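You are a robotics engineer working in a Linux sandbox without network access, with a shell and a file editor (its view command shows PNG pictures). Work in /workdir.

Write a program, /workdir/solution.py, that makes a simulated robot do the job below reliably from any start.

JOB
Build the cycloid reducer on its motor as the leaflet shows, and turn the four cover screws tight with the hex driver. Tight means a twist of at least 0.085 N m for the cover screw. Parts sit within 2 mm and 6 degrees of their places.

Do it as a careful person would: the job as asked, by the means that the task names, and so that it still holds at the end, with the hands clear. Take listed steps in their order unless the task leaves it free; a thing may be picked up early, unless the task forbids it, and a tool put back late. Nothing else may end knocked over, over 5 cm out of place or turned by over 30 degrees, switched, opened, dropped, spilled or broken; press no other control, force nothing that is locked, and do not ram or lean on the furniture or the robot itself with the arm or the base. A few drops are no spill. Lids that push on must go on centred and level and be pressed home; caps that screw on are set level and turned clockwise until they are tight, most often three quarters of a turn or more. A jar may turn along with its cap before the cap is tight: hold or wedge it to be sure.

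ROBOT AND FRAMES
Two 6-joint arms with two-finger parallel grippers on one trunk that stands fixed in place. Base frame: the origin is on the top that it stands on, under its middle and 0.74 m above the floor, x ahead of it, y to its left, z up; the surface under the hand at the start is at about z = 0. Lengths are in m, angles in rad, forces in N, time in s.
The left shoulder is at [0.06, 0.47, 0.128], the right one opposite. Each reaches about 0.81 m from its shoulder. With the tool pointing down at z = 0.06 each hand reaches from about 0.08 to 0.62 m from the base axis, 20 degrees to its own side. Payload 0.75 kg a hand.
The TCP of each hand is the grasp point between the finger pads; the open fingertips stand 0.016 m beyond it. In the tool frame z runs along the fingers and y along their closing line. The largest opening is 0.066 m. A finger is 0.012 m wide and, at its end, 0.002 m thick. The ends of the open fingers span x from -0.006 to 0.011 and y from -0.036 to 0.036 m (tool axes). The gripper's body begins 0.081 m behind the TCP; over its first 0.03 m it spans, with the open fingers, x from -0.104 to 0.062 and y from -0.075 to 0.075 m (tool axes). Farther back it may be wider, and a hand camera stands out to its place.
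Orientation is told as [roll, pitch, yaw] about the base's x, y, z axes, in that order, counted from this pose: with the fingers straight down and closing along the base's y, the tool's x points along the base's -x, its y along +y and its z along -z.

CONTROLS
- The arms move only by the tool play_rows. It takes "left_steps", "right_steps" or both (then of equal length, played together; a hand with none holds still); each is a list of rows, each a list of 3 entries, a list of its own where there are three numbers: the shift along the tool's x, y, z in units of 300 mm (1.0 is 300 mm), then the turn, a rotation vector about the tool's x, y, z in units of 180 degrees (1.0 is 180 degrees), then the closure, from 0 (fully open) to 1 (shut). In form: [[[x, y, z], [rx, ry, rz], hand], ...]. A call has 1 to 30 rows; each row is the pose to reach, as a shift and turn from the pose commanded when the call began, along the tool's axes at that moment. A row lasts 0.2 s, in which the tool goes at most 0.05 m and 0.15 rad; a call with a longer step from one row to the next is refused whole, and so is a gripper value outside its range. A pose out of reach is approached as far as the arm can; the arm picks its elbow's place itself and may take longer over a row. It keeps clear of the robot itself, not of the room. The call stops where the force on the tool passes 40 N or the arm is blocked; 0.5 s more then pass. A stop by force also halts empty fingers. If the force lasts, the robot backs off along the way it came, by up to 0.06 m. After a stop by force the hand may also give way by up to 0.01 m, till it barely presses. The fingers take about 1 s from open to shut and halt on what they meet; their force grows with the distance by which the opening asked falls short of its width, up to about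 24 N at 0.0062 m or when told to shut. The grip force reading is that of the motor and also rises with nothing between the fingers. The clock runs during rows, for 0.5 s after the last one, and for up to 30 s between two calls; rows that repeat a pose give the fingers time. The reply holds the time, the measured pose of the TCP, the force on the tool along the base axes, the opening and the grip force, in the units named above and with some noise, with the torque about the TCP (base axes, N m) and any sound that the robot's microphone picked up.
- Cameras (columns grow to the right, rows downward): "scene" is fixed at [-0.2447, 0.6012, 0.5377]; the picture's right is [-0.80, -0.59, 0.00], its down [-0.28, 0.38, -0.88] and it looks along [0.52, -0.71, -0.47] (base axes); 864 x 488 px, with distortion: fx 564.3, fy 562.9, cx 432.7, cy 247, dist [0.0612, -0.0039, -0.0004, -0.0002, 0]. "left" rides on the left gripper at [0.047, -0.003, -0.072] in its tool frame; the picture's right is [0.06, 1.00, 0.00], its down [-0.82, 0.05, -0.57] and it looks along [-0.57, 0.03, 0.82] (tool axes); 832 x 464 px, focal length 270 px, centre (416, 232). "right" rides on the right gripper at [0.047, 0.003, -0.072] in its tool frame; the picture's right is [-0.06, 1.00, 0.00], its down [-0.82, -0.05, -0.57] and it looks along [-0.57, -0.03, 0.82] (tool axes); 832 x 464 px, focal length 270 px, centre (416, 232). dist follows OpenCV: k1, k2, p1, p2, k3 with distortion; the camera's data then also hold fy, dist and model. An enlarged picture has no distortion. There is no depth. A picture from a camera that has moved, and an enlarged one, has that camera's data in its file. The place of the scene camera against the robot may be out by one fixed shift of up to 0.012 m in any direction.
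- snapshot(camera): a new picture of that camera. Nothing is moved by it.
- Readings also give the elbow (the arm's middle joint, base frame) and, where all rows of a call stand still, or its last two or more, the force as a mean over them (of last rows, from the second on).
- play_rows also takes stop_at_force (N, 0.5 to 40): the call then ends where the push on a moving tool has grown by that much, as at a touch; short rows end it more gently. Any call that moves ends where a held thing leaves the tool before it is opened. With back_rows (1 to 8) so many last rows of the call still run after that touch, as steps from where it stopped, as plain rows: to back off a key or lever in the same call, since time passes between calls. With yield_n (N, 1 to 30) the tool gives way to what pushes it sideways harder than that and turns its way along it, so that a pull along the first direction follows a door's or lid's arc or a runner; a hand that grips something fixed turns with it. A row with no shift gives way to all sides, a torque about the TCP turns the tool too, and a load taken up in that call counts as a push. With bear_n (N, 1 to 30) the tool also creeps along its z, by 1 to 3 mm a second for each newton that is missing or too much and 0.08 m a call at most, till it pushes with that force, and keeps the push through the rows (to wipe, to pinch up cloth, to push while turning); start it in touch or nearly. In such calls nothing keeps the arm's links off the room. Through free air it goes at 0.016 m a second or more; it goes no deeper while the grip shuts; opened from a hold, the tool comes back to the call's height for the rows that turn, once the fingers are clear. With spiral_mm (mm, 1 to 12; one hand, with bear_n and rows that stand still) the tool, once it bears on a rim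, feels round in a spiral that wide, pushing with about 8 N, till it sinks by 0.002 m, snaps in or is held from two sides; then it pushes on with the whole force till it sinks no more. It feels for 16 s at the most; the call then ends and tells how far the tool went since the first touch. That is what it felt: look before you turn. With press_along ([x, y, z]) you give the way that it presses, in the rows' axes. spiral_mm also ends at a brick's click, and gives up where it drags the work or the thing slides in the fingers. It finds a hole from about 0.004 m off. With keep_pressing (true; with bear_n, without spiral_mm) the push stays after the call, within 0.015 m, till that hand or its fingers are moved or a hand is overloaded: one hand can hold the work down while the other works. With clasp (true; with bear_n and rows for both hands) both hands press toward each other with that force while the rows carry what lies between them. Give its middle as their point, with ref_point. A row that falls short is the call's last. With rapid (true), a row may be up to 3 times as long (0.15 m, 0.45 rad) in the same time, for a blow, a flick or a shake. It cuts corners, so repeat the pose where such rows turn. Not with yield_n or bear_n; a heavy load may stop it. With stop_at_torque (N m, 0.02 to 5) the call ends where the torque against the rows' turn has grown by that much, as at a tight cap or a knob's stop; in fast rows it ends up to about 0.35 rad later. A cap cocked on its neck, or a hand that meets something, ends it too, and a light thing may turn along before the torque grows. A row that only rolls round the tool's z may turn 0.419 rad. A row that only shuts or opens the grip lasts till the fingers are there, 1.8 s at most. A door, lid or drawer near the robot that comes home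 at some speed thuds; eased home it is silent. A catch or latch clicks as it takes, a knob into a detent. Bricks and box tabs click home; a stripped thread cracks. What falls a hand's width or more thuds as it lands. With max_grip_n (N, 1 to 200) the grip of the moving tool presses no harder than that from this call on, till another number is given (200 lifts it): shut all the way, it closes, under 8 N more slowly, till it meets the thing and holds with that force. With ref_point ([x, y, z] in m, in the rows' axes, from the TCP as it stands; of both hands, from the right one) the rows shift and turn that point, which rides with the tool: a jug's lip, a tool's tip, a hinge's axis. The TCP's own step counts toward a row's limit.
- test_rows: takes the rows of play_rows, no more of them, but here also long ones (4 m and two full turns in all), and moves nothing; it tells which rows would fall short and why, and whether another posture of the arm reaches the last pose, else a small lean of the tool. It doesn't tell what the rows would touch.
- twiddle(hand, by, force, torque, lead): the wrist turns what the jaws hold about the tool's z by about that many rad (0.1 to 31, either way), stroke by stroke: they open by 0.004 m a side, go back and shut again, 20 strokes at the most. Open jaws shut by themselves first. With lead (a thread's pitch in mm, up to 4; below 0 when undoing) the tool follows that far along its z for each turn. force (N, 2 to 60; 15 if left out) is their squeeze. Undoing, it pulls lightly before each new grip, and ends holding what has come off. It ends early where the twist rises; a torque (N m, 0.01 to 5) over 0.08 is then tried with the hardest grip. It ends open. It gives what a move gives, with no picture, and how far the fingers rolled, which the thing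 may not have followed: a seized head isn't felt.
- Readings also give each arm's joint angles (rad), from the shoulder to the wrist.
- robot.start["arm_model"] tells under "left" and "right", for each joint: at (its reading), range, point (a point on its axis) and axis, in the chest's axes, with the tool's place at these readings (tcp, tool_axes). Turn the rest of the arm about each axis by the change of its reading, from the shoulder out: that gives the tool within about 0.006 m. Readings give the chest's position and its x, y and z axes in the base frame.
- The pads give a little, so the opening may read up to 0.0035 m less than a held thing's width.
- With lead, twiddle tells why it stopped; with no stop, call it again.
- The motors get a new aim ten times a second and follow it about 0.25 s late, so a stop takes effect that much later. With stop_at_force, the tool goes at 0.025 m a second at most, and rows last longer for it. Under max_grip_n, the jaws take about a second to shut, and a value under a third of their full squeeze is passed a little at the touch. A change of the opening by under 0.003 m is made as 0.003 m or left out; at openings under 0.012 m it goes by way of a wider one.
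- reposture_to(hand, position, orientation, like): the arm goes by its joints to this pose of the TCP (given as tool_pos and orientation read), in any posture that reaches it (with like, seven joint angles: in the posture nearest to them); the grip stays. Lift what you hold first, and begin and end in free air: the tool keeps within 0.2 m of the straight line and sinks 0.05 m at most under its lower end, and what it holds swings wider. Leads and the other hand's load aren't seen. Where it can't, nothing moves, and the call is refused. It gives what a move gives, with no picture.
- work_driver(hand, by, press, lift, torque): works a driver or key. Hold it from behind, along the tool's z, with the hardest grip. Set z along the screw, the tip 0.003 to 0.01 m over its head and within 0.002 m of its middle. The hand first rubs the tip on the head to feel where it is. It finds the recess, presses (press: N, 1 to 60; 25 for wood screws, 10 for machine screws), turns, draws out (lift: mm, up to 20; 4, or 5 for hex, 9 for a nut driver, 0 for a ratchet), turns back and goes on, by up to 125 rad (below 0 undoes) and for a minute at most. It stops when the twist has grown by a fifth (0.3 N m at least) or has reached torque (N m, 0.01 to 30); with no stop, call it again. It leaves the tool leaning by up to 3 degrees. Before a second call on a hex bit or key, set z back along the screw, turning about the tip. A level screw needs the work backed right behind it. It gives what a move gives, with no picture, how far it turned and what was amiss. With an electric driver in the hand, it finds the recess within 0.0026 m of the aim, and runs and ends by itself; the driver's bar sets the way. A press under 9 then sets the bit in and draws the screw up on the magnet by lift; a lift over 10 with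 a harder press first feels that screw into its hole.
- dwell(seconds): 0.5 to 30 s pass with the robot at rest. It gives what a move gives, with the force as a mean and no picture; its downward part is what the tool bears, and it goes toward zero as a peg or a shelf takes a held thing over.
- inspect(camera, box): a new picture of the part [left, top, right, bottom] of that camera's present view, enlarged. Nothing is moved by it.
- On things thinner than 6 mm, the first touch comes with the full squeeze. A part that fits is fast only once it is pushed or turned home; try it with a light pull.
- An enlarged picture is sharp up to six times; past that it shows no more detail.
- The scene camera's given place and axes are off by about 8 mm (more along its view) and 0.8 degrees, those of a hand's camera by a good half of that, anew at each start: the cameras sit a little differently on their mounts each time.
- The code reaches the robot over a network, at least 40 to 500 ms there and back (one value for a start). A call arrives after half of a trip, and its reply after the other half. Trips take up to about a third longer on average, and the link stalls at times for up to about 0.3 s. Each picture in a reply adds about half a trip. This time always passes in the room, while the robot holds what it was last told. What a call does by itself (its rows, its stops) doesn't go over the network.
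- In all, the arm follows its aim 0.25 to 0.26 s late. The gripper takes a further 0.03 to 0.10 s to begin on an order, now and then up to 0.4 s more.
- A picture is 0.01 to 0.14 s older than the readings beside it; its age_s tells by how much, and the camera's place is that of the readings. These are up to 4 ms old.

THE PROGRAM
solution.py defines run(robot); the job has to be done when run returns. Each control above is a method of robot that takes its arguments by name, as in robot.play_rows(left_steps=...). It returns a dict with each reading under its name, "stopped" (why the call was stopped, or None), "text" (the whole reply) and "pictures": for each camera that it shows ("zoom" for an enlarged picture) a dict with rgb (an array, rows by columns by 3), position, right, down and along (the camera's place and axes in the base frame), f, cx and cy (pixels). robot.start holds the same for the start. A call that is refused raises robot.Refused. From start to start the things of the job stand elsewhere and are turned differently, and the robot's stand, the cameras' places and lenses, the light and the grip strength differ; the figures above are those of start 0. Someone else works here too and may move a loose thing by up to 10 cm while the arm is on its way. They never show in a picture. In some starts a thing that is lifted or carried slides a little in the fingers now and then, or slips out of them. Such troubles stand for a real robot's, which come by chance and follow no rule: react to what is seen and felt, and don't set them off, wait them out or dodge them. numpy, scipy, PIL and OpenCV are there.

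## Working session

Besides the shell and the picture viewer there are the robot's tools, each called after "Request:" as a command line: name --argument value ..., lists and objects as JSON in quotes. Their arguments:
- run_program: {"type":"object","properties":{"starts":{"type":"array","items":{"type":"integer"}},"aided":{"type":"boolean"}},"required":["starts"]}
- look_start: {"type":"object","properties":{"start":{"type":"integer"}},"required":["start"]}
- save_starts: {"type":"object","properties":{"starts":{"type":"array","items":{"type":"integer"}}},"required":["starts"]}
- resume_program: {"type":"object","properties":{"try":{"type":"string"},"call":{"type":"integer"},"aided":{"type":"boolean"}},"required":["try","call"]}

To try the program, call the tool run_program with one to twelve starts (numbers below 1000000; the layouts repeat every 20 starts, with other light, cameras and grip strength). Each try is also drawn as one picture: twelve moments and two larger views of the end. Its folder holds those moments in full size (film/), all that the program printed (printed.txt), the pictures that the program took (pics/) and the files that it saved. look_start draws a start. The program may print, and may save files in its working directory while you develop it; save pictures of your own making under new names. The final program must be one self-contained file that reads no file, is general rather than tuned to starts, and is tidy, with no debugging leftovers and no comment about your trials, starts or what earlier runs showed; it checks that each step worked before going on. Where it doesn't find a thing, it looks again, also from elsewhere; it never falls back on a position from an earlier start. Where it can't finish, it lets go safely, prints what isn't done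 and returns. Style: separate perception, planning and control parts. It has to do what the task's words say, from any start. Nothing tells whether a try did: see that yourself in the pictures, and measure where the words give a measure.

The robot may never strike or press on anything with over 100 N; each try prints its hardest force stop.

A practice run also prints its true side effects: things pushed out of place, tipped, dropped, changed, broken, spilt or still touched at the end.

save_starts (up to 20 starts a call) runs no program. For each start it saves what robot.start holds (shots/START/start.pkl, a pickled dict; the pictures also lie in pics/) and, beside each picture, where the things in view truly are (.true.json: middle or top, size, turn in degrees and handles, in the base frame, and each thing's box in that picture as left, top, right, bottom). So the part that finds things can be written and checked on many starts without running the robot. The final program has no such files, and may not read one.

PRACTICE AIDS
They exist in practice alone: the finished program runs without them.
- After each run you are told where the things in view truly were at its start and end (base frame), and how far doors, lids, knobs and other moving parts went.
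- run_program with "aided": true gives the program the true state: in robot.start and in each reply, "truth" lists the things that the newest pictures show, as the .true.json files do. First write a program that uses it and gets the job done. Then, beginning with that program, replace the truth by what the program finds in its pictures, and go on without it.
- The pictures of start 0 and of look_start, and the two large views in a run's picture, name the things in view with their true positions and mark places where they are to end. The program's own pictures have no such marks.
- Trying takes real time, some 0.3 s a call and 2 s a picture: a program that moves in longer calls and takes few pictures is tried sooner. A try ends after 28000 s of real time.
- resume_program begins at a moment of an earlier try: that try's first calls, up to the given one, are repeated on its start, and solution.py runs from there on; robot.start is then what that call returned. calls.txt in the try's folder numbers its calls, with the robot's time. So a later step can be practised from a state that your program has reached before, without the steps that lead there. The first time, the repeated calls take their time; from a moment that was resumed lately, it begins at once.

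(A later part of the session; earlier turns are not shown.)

```bash
cd /workdir && sed -n 1,700p sol.py
```

```text
"""Builds the cycloid reducer on its motor and tightens the four cover screws with the hex driver.

Perception finds things by their colours and then fits edge models to enlarged hand-camera pictures.
Planning models the arms and the scene, and chooses views, grasps and routes.
Control moves the arms, checks each step by sight and by touch, and raises Trouble where one went wrong.
"""

import collections
import contextlib
import functools
import math

import cv2
import numpy as np
from scipy.ndimage import gaussian_filter, gaussian_filter1d
from scipy.optimize import minimize
from scipy.spatial.transform import Rotation
from scipy.stats import theilslopes

# ======================================================================================
# Geometry.  A pose is a 4 x 4 matrix; lengths are in m and angles in rad.
# ======================================================================================

MM = 0.001
DEG = math.pi / 180
UP = np.array([0.0, 0.0, 1.0])
FINGERS_DOWN = np.diag([-1.0, 1.0, -1.0])
PAD = np.array([3.0, 0, 14.0]) * MM
HANDLE_PAD = np.array([2.0, 0, 4.0]) * MM
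YAWS = np.arange(24) * 15 * DEG


def rot(vector):
    return cv2.Rodrigues(np.asarray(vector, float))[0]


def rot_vector(matrix):
    return Rotation.from_matrix(matrix).as_rotvec()


def rot_y(angle):
    c, s = math.cos(angle), math.sin(angle)
    return np.array([[c, 0, s], [0, 1, 0], [-s, 0, c]])


def rot_z(angle):
    c, s = math.cos(angle), math.sin(angle)
    return np.array([[c, -s, 0], [s, c, 0], [0, 0, 1]])


def pose(position=(0, 0, 0), rotation=None):
    matrix = np.eye(4)
    matrix[:3, 3] = position
    if rotation is not None:
        matrix[:3, :3] = rotation
    return matrix


def inverse(matrix):
    return pose(-matrix[:3, :3].T @ matrix[:3, 3], matrix[:3, :3].T)


def apply(matrix, points):
    return np.asarray(points, float) @ matrix[:3, :3].T + matrix[:3, 3]


def shifted(matrix, shift):
    return pose(matrix[:3, 3] + shift, matrix[:3, :3])


def turned(matrix, centre, turn):
    """The pose turned about a point by a rotation vector."""
    return pose(centre - rot(turn) @ centre, rot(turn)) @ matrix


def twist_pose(twist):
    return pose(twist[:3], rot(twist[3:]))


def pose_twist(matrix):
    return np.r_[matrix[:3, 3], rot_vector(matrix[:3, :3])]


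def difference(goal, start):
    """Shift and turn from one pose to another, along the axes of the frame they are given in."""
    return np.r_[goal[:3, 3] - start[:3, 3], rot_vector(goal[:3, :3] @ start[:3, :3].T)]


def between(start, goal, share):
    step = difference(goal, start) * share
    return pose(start[:3, 3] + step[:3], rot(step[3:]) @ start[:3, :3])


def norm(vector):
    return float(np.linalg.norm(vector))


def unit(vector):
    return np.asarray(vector, float) / max(norm(vector), 1e-12)


def wrap(angle, period=2 * math.pi):
    return (angle + period / 2) % period - period / 2


def heading(vector):
    return math.atan2(vector[1], vector[0])


def level(angle):
    return np.array([math.cos(angle), math.sin(angle), 0.0])


def angle_between(a, b):
    return math.atan2(norm(np.cross(a, b)), float(np.dot(a, b)))


def turn_onto(a, b):
    """The smallest rotation that takes direction a to direction b."""
    return rot(unit(np.cross(a, b)) * angle_between(a, b))


def hand_rotation(yaw, pitch=0.0):
    """Fingers down, leaning by pitch about their closing line, then turned by yaw."""
    return rot_z(yaw) @ rot_y(pitch) @ FINGERS_DOWN


# ======================================================================================
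# Perception: pictures, edge models and their fit
# ======================================================================================


def fill_hull(mask, pixels, grow=0):
    hull = cv2.convexHull(np.clip(pixels, -2e4, 2e4).astype(np.int32))
    cv2.fillConvexPoly(mask, hull, 1)
    if grow >= 1:
        cv2.polylines(mask, [hull], True, 1, int(2 * grow))


class View:
    """One picture, with the pose of its camera (x right, y down, z along the view)."""

    def __init__(self, picture):
        self.rgb = picture["rgb"]
        self.height, self.width = self.rgb.shape[:2]
        self.f = float(picture["f"])
        self.middle = np.array([picture["cx"], picture["cy"]], float)
        left, _, right = np.linalg.svd(np.column_stack([picture[k] for k in ("right", "down", "along")]))
        self.camera = pose(picture["position"], left @ right)
        self.blocked = np.zeros((self.height, self.width), np.uint8)
        self._blurred = {}

    def pixels(self, in_camera):
        return self.middle + self.f * in_camera[..., :2] / np.maximum(in_camera[..., 2:], 1e-4)

    def project(self, points):
        return self.pixels(apply(inverse(self.camera), points))

    def ray(self, pixels):
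        flat = (np.asarray(pixels, float) - self.middle) / self.f
        return np.concatenate([flat, np.ones_like(flat[..., :1])], -1) @ self.camera[:3, :3].T

    def on_level(self, pixels, height):
        """Where the rays through pixels meet the level plane at this height."""
        ray, eye = self.ray(pixels), self.camera[:3, 3]
        return eye + ray * (height - eye[2]) / np.minimum(ray[..., 2:], -1e-3)

    def shows(self, pixels, margin=3):
        x, y = np.atleast_2d(pixels).T
        inside = (x > margin) & (x < self.width - margin) & (y > margin) & (y < self.height - margin)
        inside[inside] = self.blocked[y[inside].astype(int), x[inside].astype(int)] == 0
        return inside

    def block(self, pixels, grow=0):
        """Leaves the convex hull of these pixels out of all fits."""
        fill_hull(self.blocked, pixels, grow)

    def outline(self, slabs, margin):
        """A mask of these slabs, widened by an angle."""
        mask = np.zeros_like(self.blocked)
        for block in slabs:
            points = apply(inverse(self.camera), slab_points([block]))
            if (points[:, 2] > 0).any():
                fill_hull(mask, self.pixels(points), margin * self.f)
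        return mask

    def colours(self):
        return colour_masks(self)

    def mask(self, colour):
        return np.float32(self.colours[colour] & (self.blocked == 0))

    def blurred(self, sigma):
        key = round(2 * math.log2(sigma))
        if key not in self._blurred:
            tone = np.sqrt(self.rgb.astype(np.float32) + 12) * 22
            self._blurred[key] = cv2.GaussianBlur(tone, (0, 0), 2 ** (key / 2))
        return self._blurred[key]

    def sample(self, pixels, sigma=0.7):
        at = (pixels - 0.5).astype(np.float32)
        return cv2.remap(self.blurred(sigma), at[..., 0], at[..., 1], cv2.INTER_LINEAR, borderMode=cv2.BORDER_REPLICATE)


class Shape:
    """The edges of a thing in its own frame, and upright cylinders that may hide them.  Given in mm.

    Its edges are true within rough.  Of a black thing only the outline shows.
    """

    def __init__(self, spacing=1.0, rough=0.3, black=False):
        self.spacing, self.rough, self.black = spacing, rough, black
        self.points, self.tangents = np.zeros((0, 3)), np.zeros((0, 3))
        self.walls, self.solids = [], []

    def path(self, corners):
        corners = np.asarray(corners, float)
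        run = np.r_[0, np.cumsum(np.linalg.norm(np.diff(corners, axis=0), axis=1))]
        count = max(2, round(run[-1] / self.spacing))
        at = (np.arange(count) + 0.5) * run[-1] / count
        points, ahead, behind = (np.column_stack([np.interp(at + step, run, c) for c in corners.T])
                                 for step in (0, 0.2, -0.2))
        self.points = np.vstack([self.points, points * MM])
        self.tangents = np.vstack([self.tangents, (ahead - behind) / 0.4])
        return self

    def ring(self, radius, z, at=(0, 0), arc=(0, 2 * math.pi)):
        angles = np.linspace(*arc, 121)
        return self.path(np.column_stack([at[0] + radius * np.cos(angles), at[1] + radius * np.sin(angles),
                                          np.full(121, z)]))

    def solid(self, radius, low, high, at=(0, 0)):
        self.solids.append(np.array([*at, radius, low, high]) * MM)
        return self

    def cylinder(self, radius, low, high, at=(0, 0)):
        self.walls.append(np.array([*at, radius, low, high]) * MM)
        return self.solid(radius, low, high, at)

    def add(self, other, placement):
        """Takes in another shape that stands upright at this pose."""
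        self.points = np.vstack([self.points, apply(placement, other.points)])
        self.tangents = np.vstack([self.tangents, other.tangents @ placement[:3, :3].T])
        for mine, theirs in ((self.walls, other.walls), (self.solids, other.solids)):
            for x, y, radius, low, high in theirs:
                foot = apply(placement, [x, y, low])
                mine.append(np.array([foot[0], foot[1], radius, foot[2], foot[2] + high - low]))
        return self

    def hides(self, points, eye):
        """For each point, whether a solid lies between it and the eye (one for all, or one for each)."""
        if not self.solids or not len(points):
            return np.zeros(len(points), bool)
        x, y, radius, low, high = np.array(self.solids).T[:, :, None]
        slack = 0.1 * MM
        way = eye - points
        rise = np.where(np.abs(way[:, 2]) < 1e-9, 1e-9, way[:, 2])
        a, b = (low + slack - points[:, 2]) / rise, (high - slack - points[:, 2]) / rise
        enter, leave = np.maximum(np.minimum(a, b), 0), np.minimum(np.maximum(a, b), 1)
        dx, dy = points[:, 0] - x, points[:, 1] - y
        nearest = -(dx * way[:, 0] + dy * way[:, 1]) / (way[:, 0] ** 2 + way[:, 1] ** 2 + 1e-12)
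        nearest = np.minimum(np.maximum(nearest, enter), leave)
        gap = np.hypot(dx + nearest * way[:, 0], dy + nearest * way[:, 1])
        return ((leave > enter) & (gap < radius - slack)).any(0)

    def edges(self, eye):
        """Points and tangents of the edges and outlines that an eye at this place can see."""
        points, tangents = [self.points], [self.tangents]
        for x, y, radius, low, high in self.walls:
            way = eye[:2] - (x, y)
            if norm(way) > 1.5 * radius:
                heights = np.arange(low + 0.7 * MM, high - 0.4 * MM, self.spacing * MM)
                for side in (-1, 1):
                    rim = (x, y, 0) + radius * level(heading(way) + side * math.acos(radius / norm(way)))
                    points.append(rim + heights[:, None] * UP)
                    tangents.append(np.tile(UP, (len(heights), 1)))
        points, tangents = np.vstack(points), np.vstack(tangents)
        seen = ~self.hides(points, eye)
        if self.black:
            seen &= ~self.hides(points, 2 * points - eye)
        return points[seen], tangents[seen]


def visible_edges(view, shape, placement):
    """The shape's edge points that the view shows, with their pixels and normals."""
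    local = inverse(view.camera) @ placement
    points, tangents = shape.edges(inverse(local)[:3, 3])
    pixels = view.pixels(apply(local, points))
    seen = view.shows(pixels) & (apply(local, points)[:, 2] > 0.02)
    points, pixels = points[seen], pixels[seen]
    along = view.pixels(apply(local, points + 0.1 * MM * tangents[seen])) - pixels
    along /= np.linalg.norm(along, axis=1, keepdims=True) + 1e-12
    return points, pixels, along[:, ::-1] * (-1, 1)


def nearest_edges(view, pixels, normals, reach):
    """For each pixel, how far along its normal the likeliest edge lies (nan where there is none)."""
    step = max(0.7, reach / 5)
    offsets = np.arange(-7, 8) * step
    line = pixels[:, None] + offsets[:, None] * normals[:, None]
    along = (normals[:, ::-1] * (-1.5, 1.5))[:, None]
    profile = sum(view.sample(line + k * along, step) for k in (-1, 0, 1)) / 3
    slope = np.linalg.norm(profile[:, 2:] - profile[:, :-2], axis=2)
    before, here, after = slope[:, :-2], slope[:, 1:-1], slope[:, 2:]
    offsets = offsets[2:-2]
    peak = (here >= before) & (here > after) & (here > 5)
    merit = peak * np.sqrt(here) * np.exp(-(offsets / reach) ** 2)
    pick = np.arange(len(pixels)), merit.argmax(1)
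    fine = 0.5 * (before[pick] - after[pick]) / np.minimum(before[pick] - 2 * here[pick] + after[pick], -1e-6)
    return np.where(merit[pick] > 0, offsets[pick[1]] + step * fine, np.nan)


class Fit:
    """A fitted pose, the share of its edges that were found, and the information in it (own frame)."""

    def __init__(self, placement, share=0.0, count=0, information=None):
        self.pose, self.share, self.count = placement, share, count
        self.information = np.zeros((6, 6)) if information is None else information


def fit_edges(views, shape, start, spread, reaches=(2.0, 1.4, 1.0, 0.7, 0.5, 0.35, 0.3), frame=None):
    """Moves the shape from start till its edges lie on those in the views.

    spread tells how far it may shift along, and turn about, the axes of a frame (by default those of the base);
    reaches are the distances (mm) over which the edges are sought, round by round.
    """
    placement, local = start, inverse(pose(start[:3, 3]) if frame is None else frame) @ start
    turn = local[:3, :3]
    scaled = np.block([[turn, np.cross(local[:3, 3], turn.T).T], [0 * turn, turn]]) / np.array(spread)[:, None]
    stiffness = scaled.T @ scaled
    for reach in reaches:
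        rows, gaps, noises, count = [], [], [], 0
        for view in views:
            points, pixels, normals = visible_edges(view, shape, placement)
            if not len(points):
                continue
            local = inverse(view.camera) @ placement
            in_camera = apply(local, points)
            per_mm = view.f * MM / np.median(in_camera[:, 2])
            found = nearest_edges(view, pixels, normals, max(reach * per_mm, 1.6))
            slant = -(normals * in_camera[:, :2]).sum(1) / in_camera[:, 2]
            pull = (np.column_stack([normals, slant]) * view.f / in_camera[:, 2:]) @ local[:3, :3]
            keep = ~np.isnan(found)
            rows.append(np.hstack([pull, np.cross(points, pull)])[keep])
            gaps.append(found[keep])
            noises.append(np.full(keep.sum(), max(reach * per_mm / 3.5, 0.45)))
            count += len(points)
        if sum(map(len, gaps)) < 10:
            return Fit(placement)
        noise = np.concatenate(noises)
        rows, gaps = np.vstack(rows) / noise[:, None], np.concatenate(gaps) / noise
        strayed, step = pose_twist(inverse(start) @ placement), np.zeros(6)
        for width in (3.0, 2.0, 1.5, 1.0, 1.0, 1.0):
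            weight = 0.15 / (1 + ((gaps - rows @ step) / width) ** 2)
            information = rows.T @ (rows * weight[:, None])
            step = np.linalg.solve(information + stiffness, rows.T @ (weight * gaps) - stiffness @ strayed)
        placement = placement @ twist_pose(step)
    return Fit(placement, float((np.abs(gaps - rows @ step) < 1.6).sum() / count), count, information)


def search_edges(view, shape, guesses, reach, grain, keep, level):
    """The best few poses among the guesses, each slid across the view by up to reach."""
< truncated lines 364-403 >
...=======================================================
# Perception: the parts of the kit.  The motor's frame lies on its plate, x toward the first pin.
# ======================================================================================

PLATE_HEIGHT = 0.060
PINS = [44 * level(k * 2 * math.pi / 7)[:2] for k in range(7)]
POSTS = [np.array([52.0 * a, 52.0 * b]) for a, b in ((1, 1), (-1, 1), (-1, -1), (1, -1))]


def motor_shape():
    shape = Shape(1.3).cylinder(3, 16, 26).ring(3, 26).ring(2, 27).solid(4, 0, 16)
    for turn in range(4):
        shape.path(np.array([[62.75, -44, 0], [62.75, 44, 0]]) @ rot_z(turn * math.pi / 2))
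    for at in PINS:
        shape.ring(3, 0, at).cylinder(3, 0, 20, at).ring(3, 20, at).ring(2, 21, at).solid(2, 19, 21, at)
    for at in POSTS:
        shape.cylinder(9, 0, 25.6, at).solid(6.25, 25, 28, at)
        shape.ring(9, 25.6, at).ring(6.25, 28, at).ring(4.1, 29, at).ring(3.1, 28, at)
    return shape


def roller_shape():
    return Shape(0.6).cylinder(7, 0.8, 15.2).ring(7, 0.8).ring(7, 15.2).ring(6.2, 16).ring(4, 16).ring(3.2, 15.2)


def cam_shape():
    """x points from the cam's middle away from its bore."""
    shape = Shape(0.6).cylinder(12, 0.3, 16.7).ring(12, 0.3).ring(11.9, 17)
    return shape.ring(5.55, 17, (-3, 0), (-2.37, 2.37)).path([[-7, -3.7, 17], [-7, 3.7, 17]])


def disc_shape():
    """x points at a lobe."""
    turn = np.linspace(0, 2 * math.pi, 241)
    middle, outward = (44 * np.exp(1j * turn) + k * 3 * np.exp(7j * turn) for k in (1, 7))
    rim = middle - 7.5 * outward / np.abs(outward)
    shape = Shape(1.2).cylinder(16, 7.6, 15.9).ring(16, 15.9).ring(12.2, 15.9).solid(33.4, 0, 7.6)
    for height in (0, 7.6):
        shape.path(np.column_stack([rim.real, rim.imag, np.full(len(rim), height)]))
    for way in (level(k * math.pi / 3)[:2] for k in range(6)):
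        shape.ring(6.55, 7.6, 24.5 * way).solid(10.4, 0, 7.6, 29 * way)
    return shape


def flange_shape():
    """x points at a pin."""
    shape = Shape(1.0).solid(29.7, 16.5, 21.3).ring(29.7, 16.5).ring(29.7, 21.3)
    shape.cylinder(12.45, 21.3, 49).ring(12.45, 49).ring(11.45, 50).ring(4.3, 50)
    for k in range(6):
        at = 24.5 * level(k * math.pi / 3)[:2]
        shape.cylinder(3, 0.5, 16.5, at).ring(3, 0.6, at)
    return shape


def bearing_shape():
    return Shape(1.0).cylinder(21, 0.5, 11.4).ring(21, 11.4).ring(18.6, 12).ring(14.75, 12).ring(12.7, 11.6)


def cover_shape():
    """The arms lie on the diagonals, as the posts do."""
    shape = Shape(1.5).cylinder(25, 6.7, 19.8).ring(25, 19.9).ring(22.15, 20)
    for at in POSTS:
        way = heading(at)
        shape.ring(3.4, 6.7, at).ring(10.3, 6.7, at, (way - 1.5, way + 1.5))
        for share in np.linspace(0.4, 1, 6):
            shape.solid(10.2, 0, 6.7, share * at)
        for side in (-1, 1):
            shape.path(np.array([[30, side * 12.25, 6.7], [73, side * 10.3, 6.7]]) @ rot_z(-way))
    return shape


def screw_shape():
    """z runs from the tip to the head."""
    shape = Shape(0.4, 0.8, True).cylinder(2.72, 1, 16).solid(2.35, 0, 1).ring(2.35, 0)
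    return shape.cylinder(4.85, 16, 21.5).solid(4.6, 21, 21.6).ring(4.85, 16).ring(4.6, 21.6)


def head_shape():
    """What shows of a screw in its hole."""
    return Shape(0.4).cylinder(4.9, 16.2, 21.4).ring(4.9, 21.4).ring(3.28, 22).ring(4.9, 16.2)


def socket_shape():
    """The floor and the scalloped mouth of a screw's socket; x points at a corner."""
    floor = [2.98 * level(k * math.pi / 3) + 18.8 * UP for k in range(7)]
    mouth = [(2.98, 2.58)[k % 2] * level(k * math.pi / 6) + (21.45, 21.1)[k % 2] * UP for k in range(13)]
    return Shape(0.2).path(floor).path(mouth)


def held_screw_shape():
    """What shows of a screw from as near as the fingers hold it."""
    return head_shape().cylinder(2.75, 0.5, 16).ring(2.75, 0.5)


HEXAGON = np.array([level(k * math.pi / 3) for k in range(7)])
HANDLE_RINGS = np.array([radius * HEXAGON + height * UP
                         for radius, height in ((6.9, 52.4), (9.0, 61.1), (15.3, 67.7), (15.3, 122.6), (11.0, 126))])


def driver_shape():
    """z runs from the tip to the handle, x through a corner of the handle and of the bit."""
    shape = Shape(1.0).solid(13.1, 67.5, 122).solid(8.1, 61, 125.6).solid(5.6, 52.4, 61).solid(2.3, 1, 52.4)
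    for ring in HANDLE_RINGS[[0, 2, 3, 4]]:
        shape.path(ring)
    for k in range(6):
        shape.path(HANDLE_RINGS[:-1, k]).path([2.8 * HEXAGON[k] + height * UP for height in (0.8, 51)])
    return shape.add(Shape(0.2).path(2.8 * HEXAGON), pose())


def slab(low, high, radius, half=(0, 0), at=(0, 0), turn=0.0):
    """An upright block with rounded corners, from mm: its middle as a pose, its half sizes and its rounding."""
    middle = pose(np.array([*at, (low + high) / 2]) * MM, rot_z(turn))
    return middle, np.array([*half, (high - low) / 2]) * MM, radius * MM


def placed(slabs, placement):
    return [(placement @ middle, half, radius) for middle, half, radius in slabs]


def slab_points(slabs):
    """Points on the lower and upper rims of these slabs."""
    rim = np.array([level(k * math.pi / 6) for k in range(12)]).round(9)
    return np.vstack([apply(middle, rim * radius + np.sign(rim) * half * (share, share, 0) + end * half * UP)
                      for middle, half, radius in slabs for end in (-1, 1)
                      for share in ((1, 0.75, 0.5) if half[0] else (1,))])


class Kind:
    """What is known of one kind of part; lengths are given in mm and angles in degrees.

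    period is the turn after which it looks the same (0 for a round thing).  The fingers take it where it is
    width across: a standing one with their tips at floor, a lying one at hold.  tilts are those at which it rests,
    the first being that from which it can be fitted.
    """

    def __init__(self, name, count, colour, shape, slabs, period, width, floor, hold=0, tilts=(0,)):
        self.name, self.count, self.colour = name, count, colour
        self.shape, self.slabs, self.period = shape, slabs, period * DEG
        self.width, self.floor, self.hold, self.tilts = width * MM, floor * MM, hold * MM, np.array(tilts) * DEG
        self.points = slab_points(slabs)
        self.height = self.points[:, 2].max()
        self.middle = self.height / 2 * UP
        self.size = np.linalg.norm(self.points - self.middle, axis=1).max()
        self.grain = 0.6 * MM if self.size < 0.025 else 1.2 * MM

    def shape_at(self, placement):
        """What shows of it in this pose: a screw stands on its tip only in a hole."""
        return head_shape() if self is SCREW and placement[2, 2] > 0.9 else self.shape

    def resting(self, place, yaw, tilt):
        """Its pose with its middle over a place on a level surface."""
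        rotation = rot_z(yaw) @ rot_y(tilt)
        lowest = (self.points @ rotation.T)[:, 2].min()
        return pose(place - (rotation @ self.middle) * (1, 1, 0) - lowest * UP, rotation)

    def turns(self):
        """The turns about its axis that make no difference."""
        return [pose(rotation=rot_z(turn)) for turn in np.arange(0, 6.2, self.period or 15 * DEG)]


ROLLER = Kind("roller", 7, "brass", roller_shape(), [slab(0, 16, 7)], 0, 14, 4.5, 10, (0, 90))
CAM = Kind("cam", 1, "red", cam_shape(), [slab(0, 17, 12)], 360, 24, 6, 10, (0, 90))
DISC = Kind("disc", 1, "orange", disc_shape(), [slab(0, 7.6, 39.5), slab(0, 16.6, 16)], 60, 32, 9.6)
FLANGE = Kind("flange", 1, "dark", flange_shape(), [slab(0, 16.5, 27.5), slab(16.5, 21.3, 30), slab(0, 50, 12.5)],
              60, 25, 31, 19, (0, 121.4, 180))
BEARING = Kind("bearing", 1, "dark", bearing_shape(), [slab(0, 12, 21)], 0, 42, 3, 6, (0, 90))
COVER = Kind("cover", 1, "blue", cover_shape(), [slab(0, 6.8, 11.5, (72.5, 0), turn=k * math.pi / 4) for k in (1, 3)]
             + [slab(0, 6.8, 27.5), slab(0, 20, 25)], 90, 50, 9.5)
SCREW = Kind("screw", 4, "dark", screw_shape(), [slab(0.5, 16, 3), slab(16, 22, 5)], 0, 10, 16.8, 18.4, (81.5, 180))
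DRIVER = Kind("driver", 1, "red", driver_shape(), [slab(0, 55, 3), slab(52, 66, 9), slab(66, 126, 15.4)],
              60, 26.7, 76, 86, (0, 90))
PARTS = [ROLLER, CAM, DISC, FLANGE, BEARING, COVER, SCREW]


# ======================================================================================
# Perception: the own fingers, and things on the bench by their colours
# ======================================================================================


def finger_outline(opening):
    """For each finger (mm, hand frame): outer root, outer tip, the two inner tips, inner root."""
    corners = np.array([[13.4, 12.9, -8.0], [8.6, 1.5, 17.0], [8.6, 0, 17.0], [-1.25, -0.1, 16.7], [-14.1, 3.5, -18.3]])
    return [(corners + (0, opening / 2 / MM, 0)) * (1, side, 1) for side in (-1, 1)]


def finger_shape(opening):
    shape = Shape(0.8)
    for outer_root, outer_tip, front, back, inner_root in finger_outline(opening):
        for a, b in ((outer_tip, outer_root), (front, back), (back, inner_root)):
            shape.path([a + 0.5 * unit(b - a), b - 0.5 * unit(b - a)])
    return shape


def block_fingers(view, hand, opening):
    for outer_root, outer_tip, front, back, inner_root in finger_outline(opening):
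        knuckle = outer_tip + 1.75 * (outer_root - outer_tip)
        root = back + 2.1 * (inner_root - back)
        outward = (0, math.copysign(250, root[1]), 0)
        for corners in ([knuckle, outer_tip, front, back, root], [knuckle, root, root + outward, knuckle + outward]):
            view.block(view.project(apply(hand, np.array(corners) * MM)), grow=view.f / 130)


def colour_masks(view):
    """Which pixels have which colour, judged against the bench's green."""
    tone = np.log(cv2.GaussianBlur(view.rgb.astype(np.float32), (0, 0), 0.8) + 8)
    red, blue, light = tone[..., 0] - tone[..., 1], tone[..., 2] - tone[..., 1], tone[..., 1]
    green = (np.abs(red + blue + 0.26) < 0.13) & (np.abs(red - blue) < 0.22) & (light > 4.3) & (view.blocked == 0)
    bench = [np.median(c[green]) for c in (red, blue, light)] if green.mean() > 0.02 else [-0.12, -0.12, 5.1]
    red, blue, light = red - bench[0], blue - bench[1], light - bench[2]
    hue, chroma = np.degrees(np.arctan2(blue, red)), np.hypot(red, blue)
    masks = {
        "bench": (red + blue < 0.13) & (chroma < 0.2) & (light > -0.9),
        "brass": (np.abs(hue + 73) < 18) & (chroma > 0.35),
        "orange": (np.abs(hue + 40) < 15) & (chroma > 0.5),
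        "red": (np.abs(hue + 2) < 18) & (chroma > 0.6),
        "ruddy": (np.abs(hue - 3) < 22) & (chroma > 0.35),
        "blue": (np.abs(hue - 138) < 25) & (chroma > 0.4),
        "black": (light < -0.85) & (chroma < 0.45),
        "dark": (light < -0.6) & (chroma < 0.5) & ~((red + blue < 0.1) & (light > -0.85)),
        "pale": (red + blue > 0.14) & (chroma < 0.4) & (light > -0.5),
    }
    masks.update(grey=~masks["bench"] & (chroma < 0.4), ground=masks["bench"] | masks["brass"], dull=~masks["pale"])
    return masks | {"any": True}


def annulus(inner, outer):
    return lambda x, y: (np.hypot(x, y) >= inner) & (np.hypot(x, y) <= outer)


def oblong(low, high, half):
    return lambda x, y: (x >= low) & (x <= high) & (np.abs(y) <= half)


def frame(inside, outside):
    return lambda x, y: outside(x, y) & ~inside(x, y)


def cross(reach, half):
    return lambda x, y: annulus(25, reach)(x, y) & (np.abs(np.abs(x) - np.abs(y)) < half * math.sqrt(2))


def screw_patch(x, y):
    return oblong(-11, 5, 2.3)(x, y) | oblong(5, 10.5, 4.3)(x, y)


# kind: half its size and the grain (mm), the turns to try, the least score, and its patches,
# each with colour, height (mm), region and weight.
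PATTERNS = {
    "roller": (17, 1.0, [0], 0.3, [("brass", 16, annulus(4.0, 6.3), 1), ("bench", 8, annulus(12, 16), 1.5)]),
    "cam": (22, 1.5, [0], 0.35, [("red", 17, annulus(7, 11), 1), ("ground", 8, annulus(17, 21), 1)]),
    "disc": (50, 3.0, [0], 0.4, [("orange", 8, annulus(0, 38), 1), ("ground", 4, annulus(43, 49), 0.5)]),
    "flange": (46, 2.0, [0], 0.3, [("dark", 16, annulus(0, 28), 2), ("ground", 16, annulus(36, 45), 1)]),
    "bearing": (32, 1.5, [0], 0.4, [("grey", 12, annulus(13, 20), 1), ("ground", 6, annulus(26, 31), 1.5),
                                    ("bench", 6, annulus(0, 7), 0.3)]),
    "cover": (84, 3.0, np.arange(0, 90, 6), 0.5, [("blue", 5, cross(80, 8), 1), ("blue", 15, annulus(21, 26), 0.3)]),
    "screw": (20, 1.0, np.arange(0, 360, 15), 0.4,
              [("black", 4, screw_patch, 1), ("ground", 4, frame(oblong(-14, 14, 7), oblong(-18, 18, 11)), 2),
               ("ground", 4, frame(oblong(-11, 2, 4.2), oblong(-11, 2, 6.5)), 0.4)]),
    "driver": (26, 2.0, [0], 0.6, [("red", 128, annulus(8, 13), 1), ("ground", 128, annulus(20, 25), 0.15)]),
    "rack": (102, 2.0, np.arange(0, 180, 3), 0.5,
             [("brass", 16, oblong(-88, 88, 11), 1),
              ("bench", 8, frame(oblong(-93, 93, 15), oblong(-99, 99, 21)), 0.5)]),
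    "leaflet": (240, 5.0, np.arange(-30, 31, 2), 0.3,
                [("pale", 4, oblong(2, 14, 208), 1), ("bench", 0, oblong(-18, -4, 208), 0.5),
                 ("bench", 0, frame(oblong(0, 16, 220), oblong(0, 16, 238)), 1)]),
    "motor": (104, 4.0, np.arange(0, 90, 10), 0.4,
              [("pale", 60, oblong(-60, 60, 60), 1), ("dull", 60, annulus(92, 104), 2)]),
}


def bench_window(view, margin):
    """The least and the greatest x and y of the bench that the view shows from steeply enough."""
    eye = view.camera[:3, 3]
    border = view.on_level([(x, y) for x in (0, view.width) for y in (0, view.height)], 0.0)[:, :2]
    return (np.maximum(border.min(0) - margin, eye[:2] - 0.1 - 0.8 * eye[2]),
            np.minimum(border.max(0) + margin, eye[:2] + 0.1 + 0.8 * eye[2]))


def level_map(view, image, height, corner, grain, cells):
    """The image as it lies on a level plane; rows run along y and columns along x."""
    to_world = np.array([[grain, 0, corner[0]], [0, grain, corner[1]], [0, 0, height], [0, 0, 1]])
    lens = np.array([[view.f, 0, view.middle[0] - 0.5], [0, view.f, view.middle[1] - 0.5], [0, 0, 1]])
    to_image = lens @ inverse(view.camera)[:3] @ to_world
    flat = cv2.warpPerspective(image, to_image, cells, flags=cv2.INTER_LINEAR | cv2.WARP_INVERSE_MAP)
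    ahead = to_image[2, 0] * np.arange(cells[0]) + to_image[2, 1] * np.arange(cells[1])[:, None] + to_image[2, 2]
    return flat * (ahead > 0).astype(np.float32)


@functools.cache
def stencils(kind):
    """For each patch of a pattern, its kernels at all the turns."""
    half, grain, turns, _, patches = PATTERNS[kind]
    x, y = np.meshgrid(*[np.arange(-round(half / grain), round(half / grain) + 1) * grain] * 2)
    cos, sin = (f(np.radians(turns))[:, None, None] for f in (np.cos, np.sin))
    regions = [region(x * cos + y * sin, y * cos - x * sin) for _, _, region, _ in patches]
    return [(region / region.sum((1, 2), keepdims=True)).astype(np.float32) for region in regions]
```

```bash
cd /workdir && cat src/i_drive.py
```

```text
# ======================================================================================
# Control: driving the screws
# ======================================================================================

THREAD_PITCH = 1.0 * MM
SOCKET_DEPTH = 3.6 * MM
SOCKET_PLAY = 4 * DEG
LEAD_IN = 7 * DEG
TIGHT_TWIST = 0.24
STRAIGHTEN = 0.6


class Socket:
    """The socket in a screw's head: where its rim is, the yaw at which the bit fits, and how far it has yet to sink."""

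    def __init__(self, top, yaw, left):
        self.top, self.yaw, self.left, self.turned = top, yaw, left, 0.0

    @property
    def nearly_down(self):
        return self.left < 0.0017

    def follow(self, yaw):
        """Takes in that the screw was turned to this yaw."""
        sunk = (self.yaw - yaw) / (2 * math.pi) * THREAD_PITCH
        self.turned += self.yaw - yaw
        self.top, self.yaw, self.left = self.top - sunk * UP, yaw, self.left - sunk

    def wind_back(self, high):
        """Takes for its yaw the greatest one, up to high, at which the bit fits too."""
        self.yaw = high - (high - self.yaw) % SIXTH


class Driver:
    """Works the hex driver stroke by stroke.  first_hold is how it lay in the hand when it was taken.

    twists are the joint angles and the torques read so far while turning the present screw.
    """

    def __init__(self, cell, scout, fitter):
        self.cell, self.scene, self.scout, self.fitter = cell, cell.scene, scout, fitter
        self.first_hold, self.aim, self.twists = None, None, []

    @property
    def arm(self):
        return next((arm for arm in self.cell.arms if arm.load and arm.load.kind is DRIVER), None)

    @property
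    def tip(self):
        return apply(self.arm.hand, self.arm.held[:3, 3])

    def hand_for(self, tip, yaw):
        return pose(tip, rot_z(yaw)) @ inverse(self.arm.held)

    def slipped(self):
        moved = pose_twist(inverse(self.first_hold) @ self.arm.held)
        return norm(moved[3:]) > 8 * DEG or abs(moved[2]) > 0.007

    def span(self, screw):
        return stroke_span(self.scene.obstacles(self.scene.tool), self.arm.chain, self.arm.held, screw.top)

    def guide(self, top, stations, press=0.0, straighten=0.0, **options):
        """Takes the bit through stations, each a yaw and the height (mm) of its tip over a point.

        With straighten, the hand leans so as to undo that share of the driver's slip in the fingers.
        """
        arm = self.arm
        grasp = inverse(straightened(arm.held, self.first_hold, straighten))
        arm.move([arm.posture(pose(top + height * MM * UP, rot_z(yaw)) @ grasp) for yaw, height in stations],
                 press, arm.held[:3, 3], **options)

    def go_beside(self, point, yaw):
        """Brings the bit next to a point, so that the camera has a free view of it."""
        arm, hand = self.arm, self.hand_for(point, yaw)
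        ahead = unit((point - apply(hand, arm.mount[:3, 3])) * (1, 1, 0))
        self.cell.go(arm, arm.posture(shifted(hand, 0.022 * UP - 0.03 * ahead + 0.014 * np.cross(UP, ahead))))
        self.scout.check_hold(arm)

    def poise(self, point, yaw):
        """Brings the bit's tip exactly over a point, and close to it."""
        self.arm.sink(self.hand_for(point, yaw), 0.004)
        self.arm.sought = self.arm.angles

    def equip(self, screws):
        """Sees to it that an arm holds the driver in a way that suits the first of these screws."""
        if self.arm and (self.slipped() or not self.span(screws[0])):
            self.stow()
        if not self.arm:
            tool, heads = self.scene.tool, [screw.top for screw in screws]
            self.scout.observe(tool)
            if tool.tipped:
                raise Trouble("the driver has fallen over")
            plan = plan_driver(self.scene.obstacles(tool), self.cell.arms, tool.pose, heads, self.cell.setbacks)
            if plan.arm is None:
                raise Trouble("no way to bring the driver to the screw")
            self.first_hold = inverse(plan.grasp.hand)
            self.fitter.take(plan.arm, tool, plan.grasp)
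            self.scout.check_hold(plan.arm)
            self.first_hold = plan.arm.held

    def enter_stand(self, mouth, yaw):
        """Sets the bit down on the stand till it finds the hole; gives where that is."""
        arm, aim = self.arm, Aim(0.55 * MM)
        self.cell.go(arm, arm.posture(self.hand_for(mouth + 0.016 * UP, yaw)))
        for _ in range(20):
            shift = aim.shift
            self.poise(mouth + shift, yaw)
            self.guide(mouth + shift, [(yaw, z) for z in (3, 2, 1, 0, -1, -2, -3, -4, -5, -5)])
            if self.tip[2] < mouth[2] - 0.0025:
                return mouth + shift
            aim.learn((shift + self.tip - mouth) / 2, False)
            self.guide(mouth + shift, [(yaw, z) for z in (-1, 3, 7, 11, 16)])
            self.scout.check_hold(arm)
        raise Trouble("the bit does not find the hole in the stand")

    def stow(self):
        """Puts the driver, if it is held, back into its stand as it stood."""
        arm, tool = self.arm, self.scene.tool
        if not arm:
            return
        mouth, yaw = apply(tool.pose, STAND_DEPTH * UP), heading(tool.pose[:3, 0])
        self.go_beside(mouth, yaw)
        fit = fit_hole(arm.look(mouth, 0.02), mouth, 0.005)
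        foot = self.enter_stand(fit.pose[:3, 3] if fit.share > 0.6 else mouth, yaw) - STAND_DEPTH * UP
        if arm.lower(self.hand_for(foot, yaw), firm=True) > 0.005:
            raise Trouble("the driver does not go down in its stand")
        self.fitter.release(arm)
        tool.pose = pose(foot, rot_z(yaw))
        fit = fit_resting(arm.look(tool.middle, DRIVER.size + 0.012), DRIVER, tool.pose, 0.005, 0.3)
        if fit.share < 0.35:
            raise Trouble("the driver is not to be seen in its stand")
        tool.pose, tool.seated = pose(foot, rot_z(heading(fit.pose[:3, 0]))), True

    def sight(self, screw, low, high):
        """Measures a screw's head from beside the driver, with this at one yaw after another if need be."""
        arm, motor = self.arm, self.scene.fixtures["motor"]
        place = pose([*apply(inverse(motor), screw.top)[:2], TIGHT_HEIGHT])
        for yaw, least in zip(np.linspace(high, low, 4), (0.6, 0.55, 0.5, 0.45)):
            self.go_beside(screw.top, yaw)
            tight = self.scout.sight(arm, place)
            view = arm.look(screw.top, 0.02)
            fit = fit_seated(view, SCREW, tight, np.arange(0, 0.008, 0.0015))
            if fit.share > least:
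                left = fit.pose[2, 3] - tight[2, 3]
                screw.pose = motor @ shifted(place, left * UP)
                return Socket(apply(fit.pose, SCREW.height * UP), heading(fit_socket(view, fit.pose).pose[:3, 0]), left)
        raise Trouble("a screw's head is not to be seen")

    def set_bit(self, socket):
        """Presses the bit onto the head, turning it through the socket's play; True if it went in."""
        shift, yaw = self.aim.shift, socket.yaw
        self.poise(socket.top + shift, yaw + LEAD_IN)
        stations = [(yaw + LEAD_IN, z) for z in (3, 1, -1, -2, -2)] + [(yaw + a * DEG, -2) for a in (5, 3, 1, -1, -2)]
        self.guide(socket.top + shift, stations, np.r_[0, 0, 0, 3, 7, [10] * 5])
        felt = self.tip - socket.top
        entered = felt[2] < -0.6 * SOCKET_DEPTH
        self.aim.learn((shift + felt) / 2, entered)
        if entered:
            socket.top = socket.top + 0.4 * (felt[2] + SOCKET_DEPTH) * UP
        else:
            socket.follow(yaw - SOCKET_PLAY)
        return entered

    def resists(self):
        """Whether the twist that is read now is well over those read before in like postures."""
        arm = self.arm
        self.twists.append((arm.angles, arm.twist))
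        usual = np.median([twist for _, twist in self.twists]) + 0.1
        alike = [twist for angles, twist in self.twists if norm(angles - arm.angles) < 0.15]
        return arm.twist > min(usual, *alike) + TIGHT_TWIST

    def turn(self, socket, end):
        """Turns the screw clockwise, by short steps near the end of its thread; True as soon as it resists."""
        arm, start = self.arm, socket.yaw - 2 * DEG
        step, row = (0.27, 0.07) if socket.nearly_down else (6, 0.125)
        marks = np.linspace(start, end, math.ceil((start - end) / step) + 1)
        for high, low in zip(marks, marks[1:]):
            stations = [(yaw, -2) for yaw in np.linspace(high, low, math.ceil((high - low) / row) + 1)[1:]]
            try:
                self.guide(socket.top + self.aim.shift, stations, 6, STRAIGHTEN, stop_at_torque=TIGHT_TWIST)
                resisted = self.resists()
            except Stopped as stop:
                if "torque" not in str(stop):
                    raise
                arm.renew_aim()
                resisted = True
            if resisted:
                socket.follow(low + wrap(heading((arm.hand @ arm.held)[:3, 0]) - low, 2 * math.pi) + 3 * SOCKET_PLAY)
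                return True
            socket.follow(low + SOCKET_PLAY)
        return False

    def draw_out(self, socket):
        """Takes the twist off the bit and lifts it, waggling it the more, the longer it sticks in the socket."""
        waggle = list(zip((0, 0, 0, 1, 1, 0, -1, -1, 0, 1, 0), (-3, -3, -2, -1, 0, 1, 2, 3, 4, 5, 5)))
        for swing in np.array([2, 4, 6, 8, 10]) * DEG:
            self.guide(socket.top + self.aim.shift, [(socket.yaw + way * swing, z) for way, z in waggle])
            if self.tip[2] > socket.top[2] + 0.001:
                return self.arm.rise(0.011)
        raise Trouble("the bit sticks in a screw")

    def return_stroke(self, socket, high):
        """Draws the bit out of the socket and takes it back to where the next stroke begins."""
        start = socket.yaw
        socket.wind_back(high)
        back = np.linspace(start, socket.yaw + LEAD_IN, math.ceil((socket.yaw - start) / 0.135) + 2)
        stations = [(start, z) for z in (-2, -2, 2, 6, 10, 14)] + [(yaw, 15) for yaw in back]
        self.guide(socket.top + self.aim.shift, stations, np.r_[4, np.zeros(len(stations) - 1)], STRAIGHTEN)
        if self.tip[2] < socket.top[2] + 0.005:
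            self.draw_out(socket)

    def reaches(self, socket, low, high):
        """Whether the arm is long enough for the next stroke, as the driver lies in the hand by now."""
        chain, ends = self.arm.chain, (self.hand_for(socket.top + 0.016 * UP, yaw) for yaw in (low, high + LEAD_IN))
        return all(angles is not None and angles[2] > chain.BEND + 0.12 for angles in map(chain.reach, ends))

    def work(self, socket, low, high):
        """Makes strokes between these yaws for as long as that goes well; True once the screw resists."""
        arm, misses, resisted = self.arm, 0, False
        socket.wind_back(high)
        self.cell.go(arm, arm.posture(self.hand_for(socket.top + 0.016 * UP, socket.yaw + LEAD_IN)))
        while (not resisted and misses < 2 and socket.left > -0.002
               and not self.slipped() and self.reaches(socket, low, high)):
            misses = 0 if self.set_bit(socket) else misses + 1
            resisted = not misses and self.turn(socket, low)
            if resisted:
                self.draw_out(socket)
            else:
                self.return_stroke(socket, high)
            self.scout.check_hold(arm)
        return resisted

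    def tighten(self, screws):
        """Turns the first of these screws till, with its head seen to be down, it resists from the outset."""
        screw, self.aim, self.twists = screws[0], Aim(0.8 * MM), []
        lowest, stalls = math.inf, 0
        while stalls < 8:
            self.equip(screws)
            span = self.span(screw)
            if not span:
                raise Trouble("no room to turn the driver")
            socket = self.sight(screw, *span)
            lowest, stalls = (socket.left, 0) if socket.left < lowest - 0.0004 else (lowest, stalls + 1)
            down = socket.nearly_down
            if self.work(socket, *span) and down and socket.turned < 40 * DEG:
                screw.tight = True
                return
        raise Trouble("a screw does not get tight")
```

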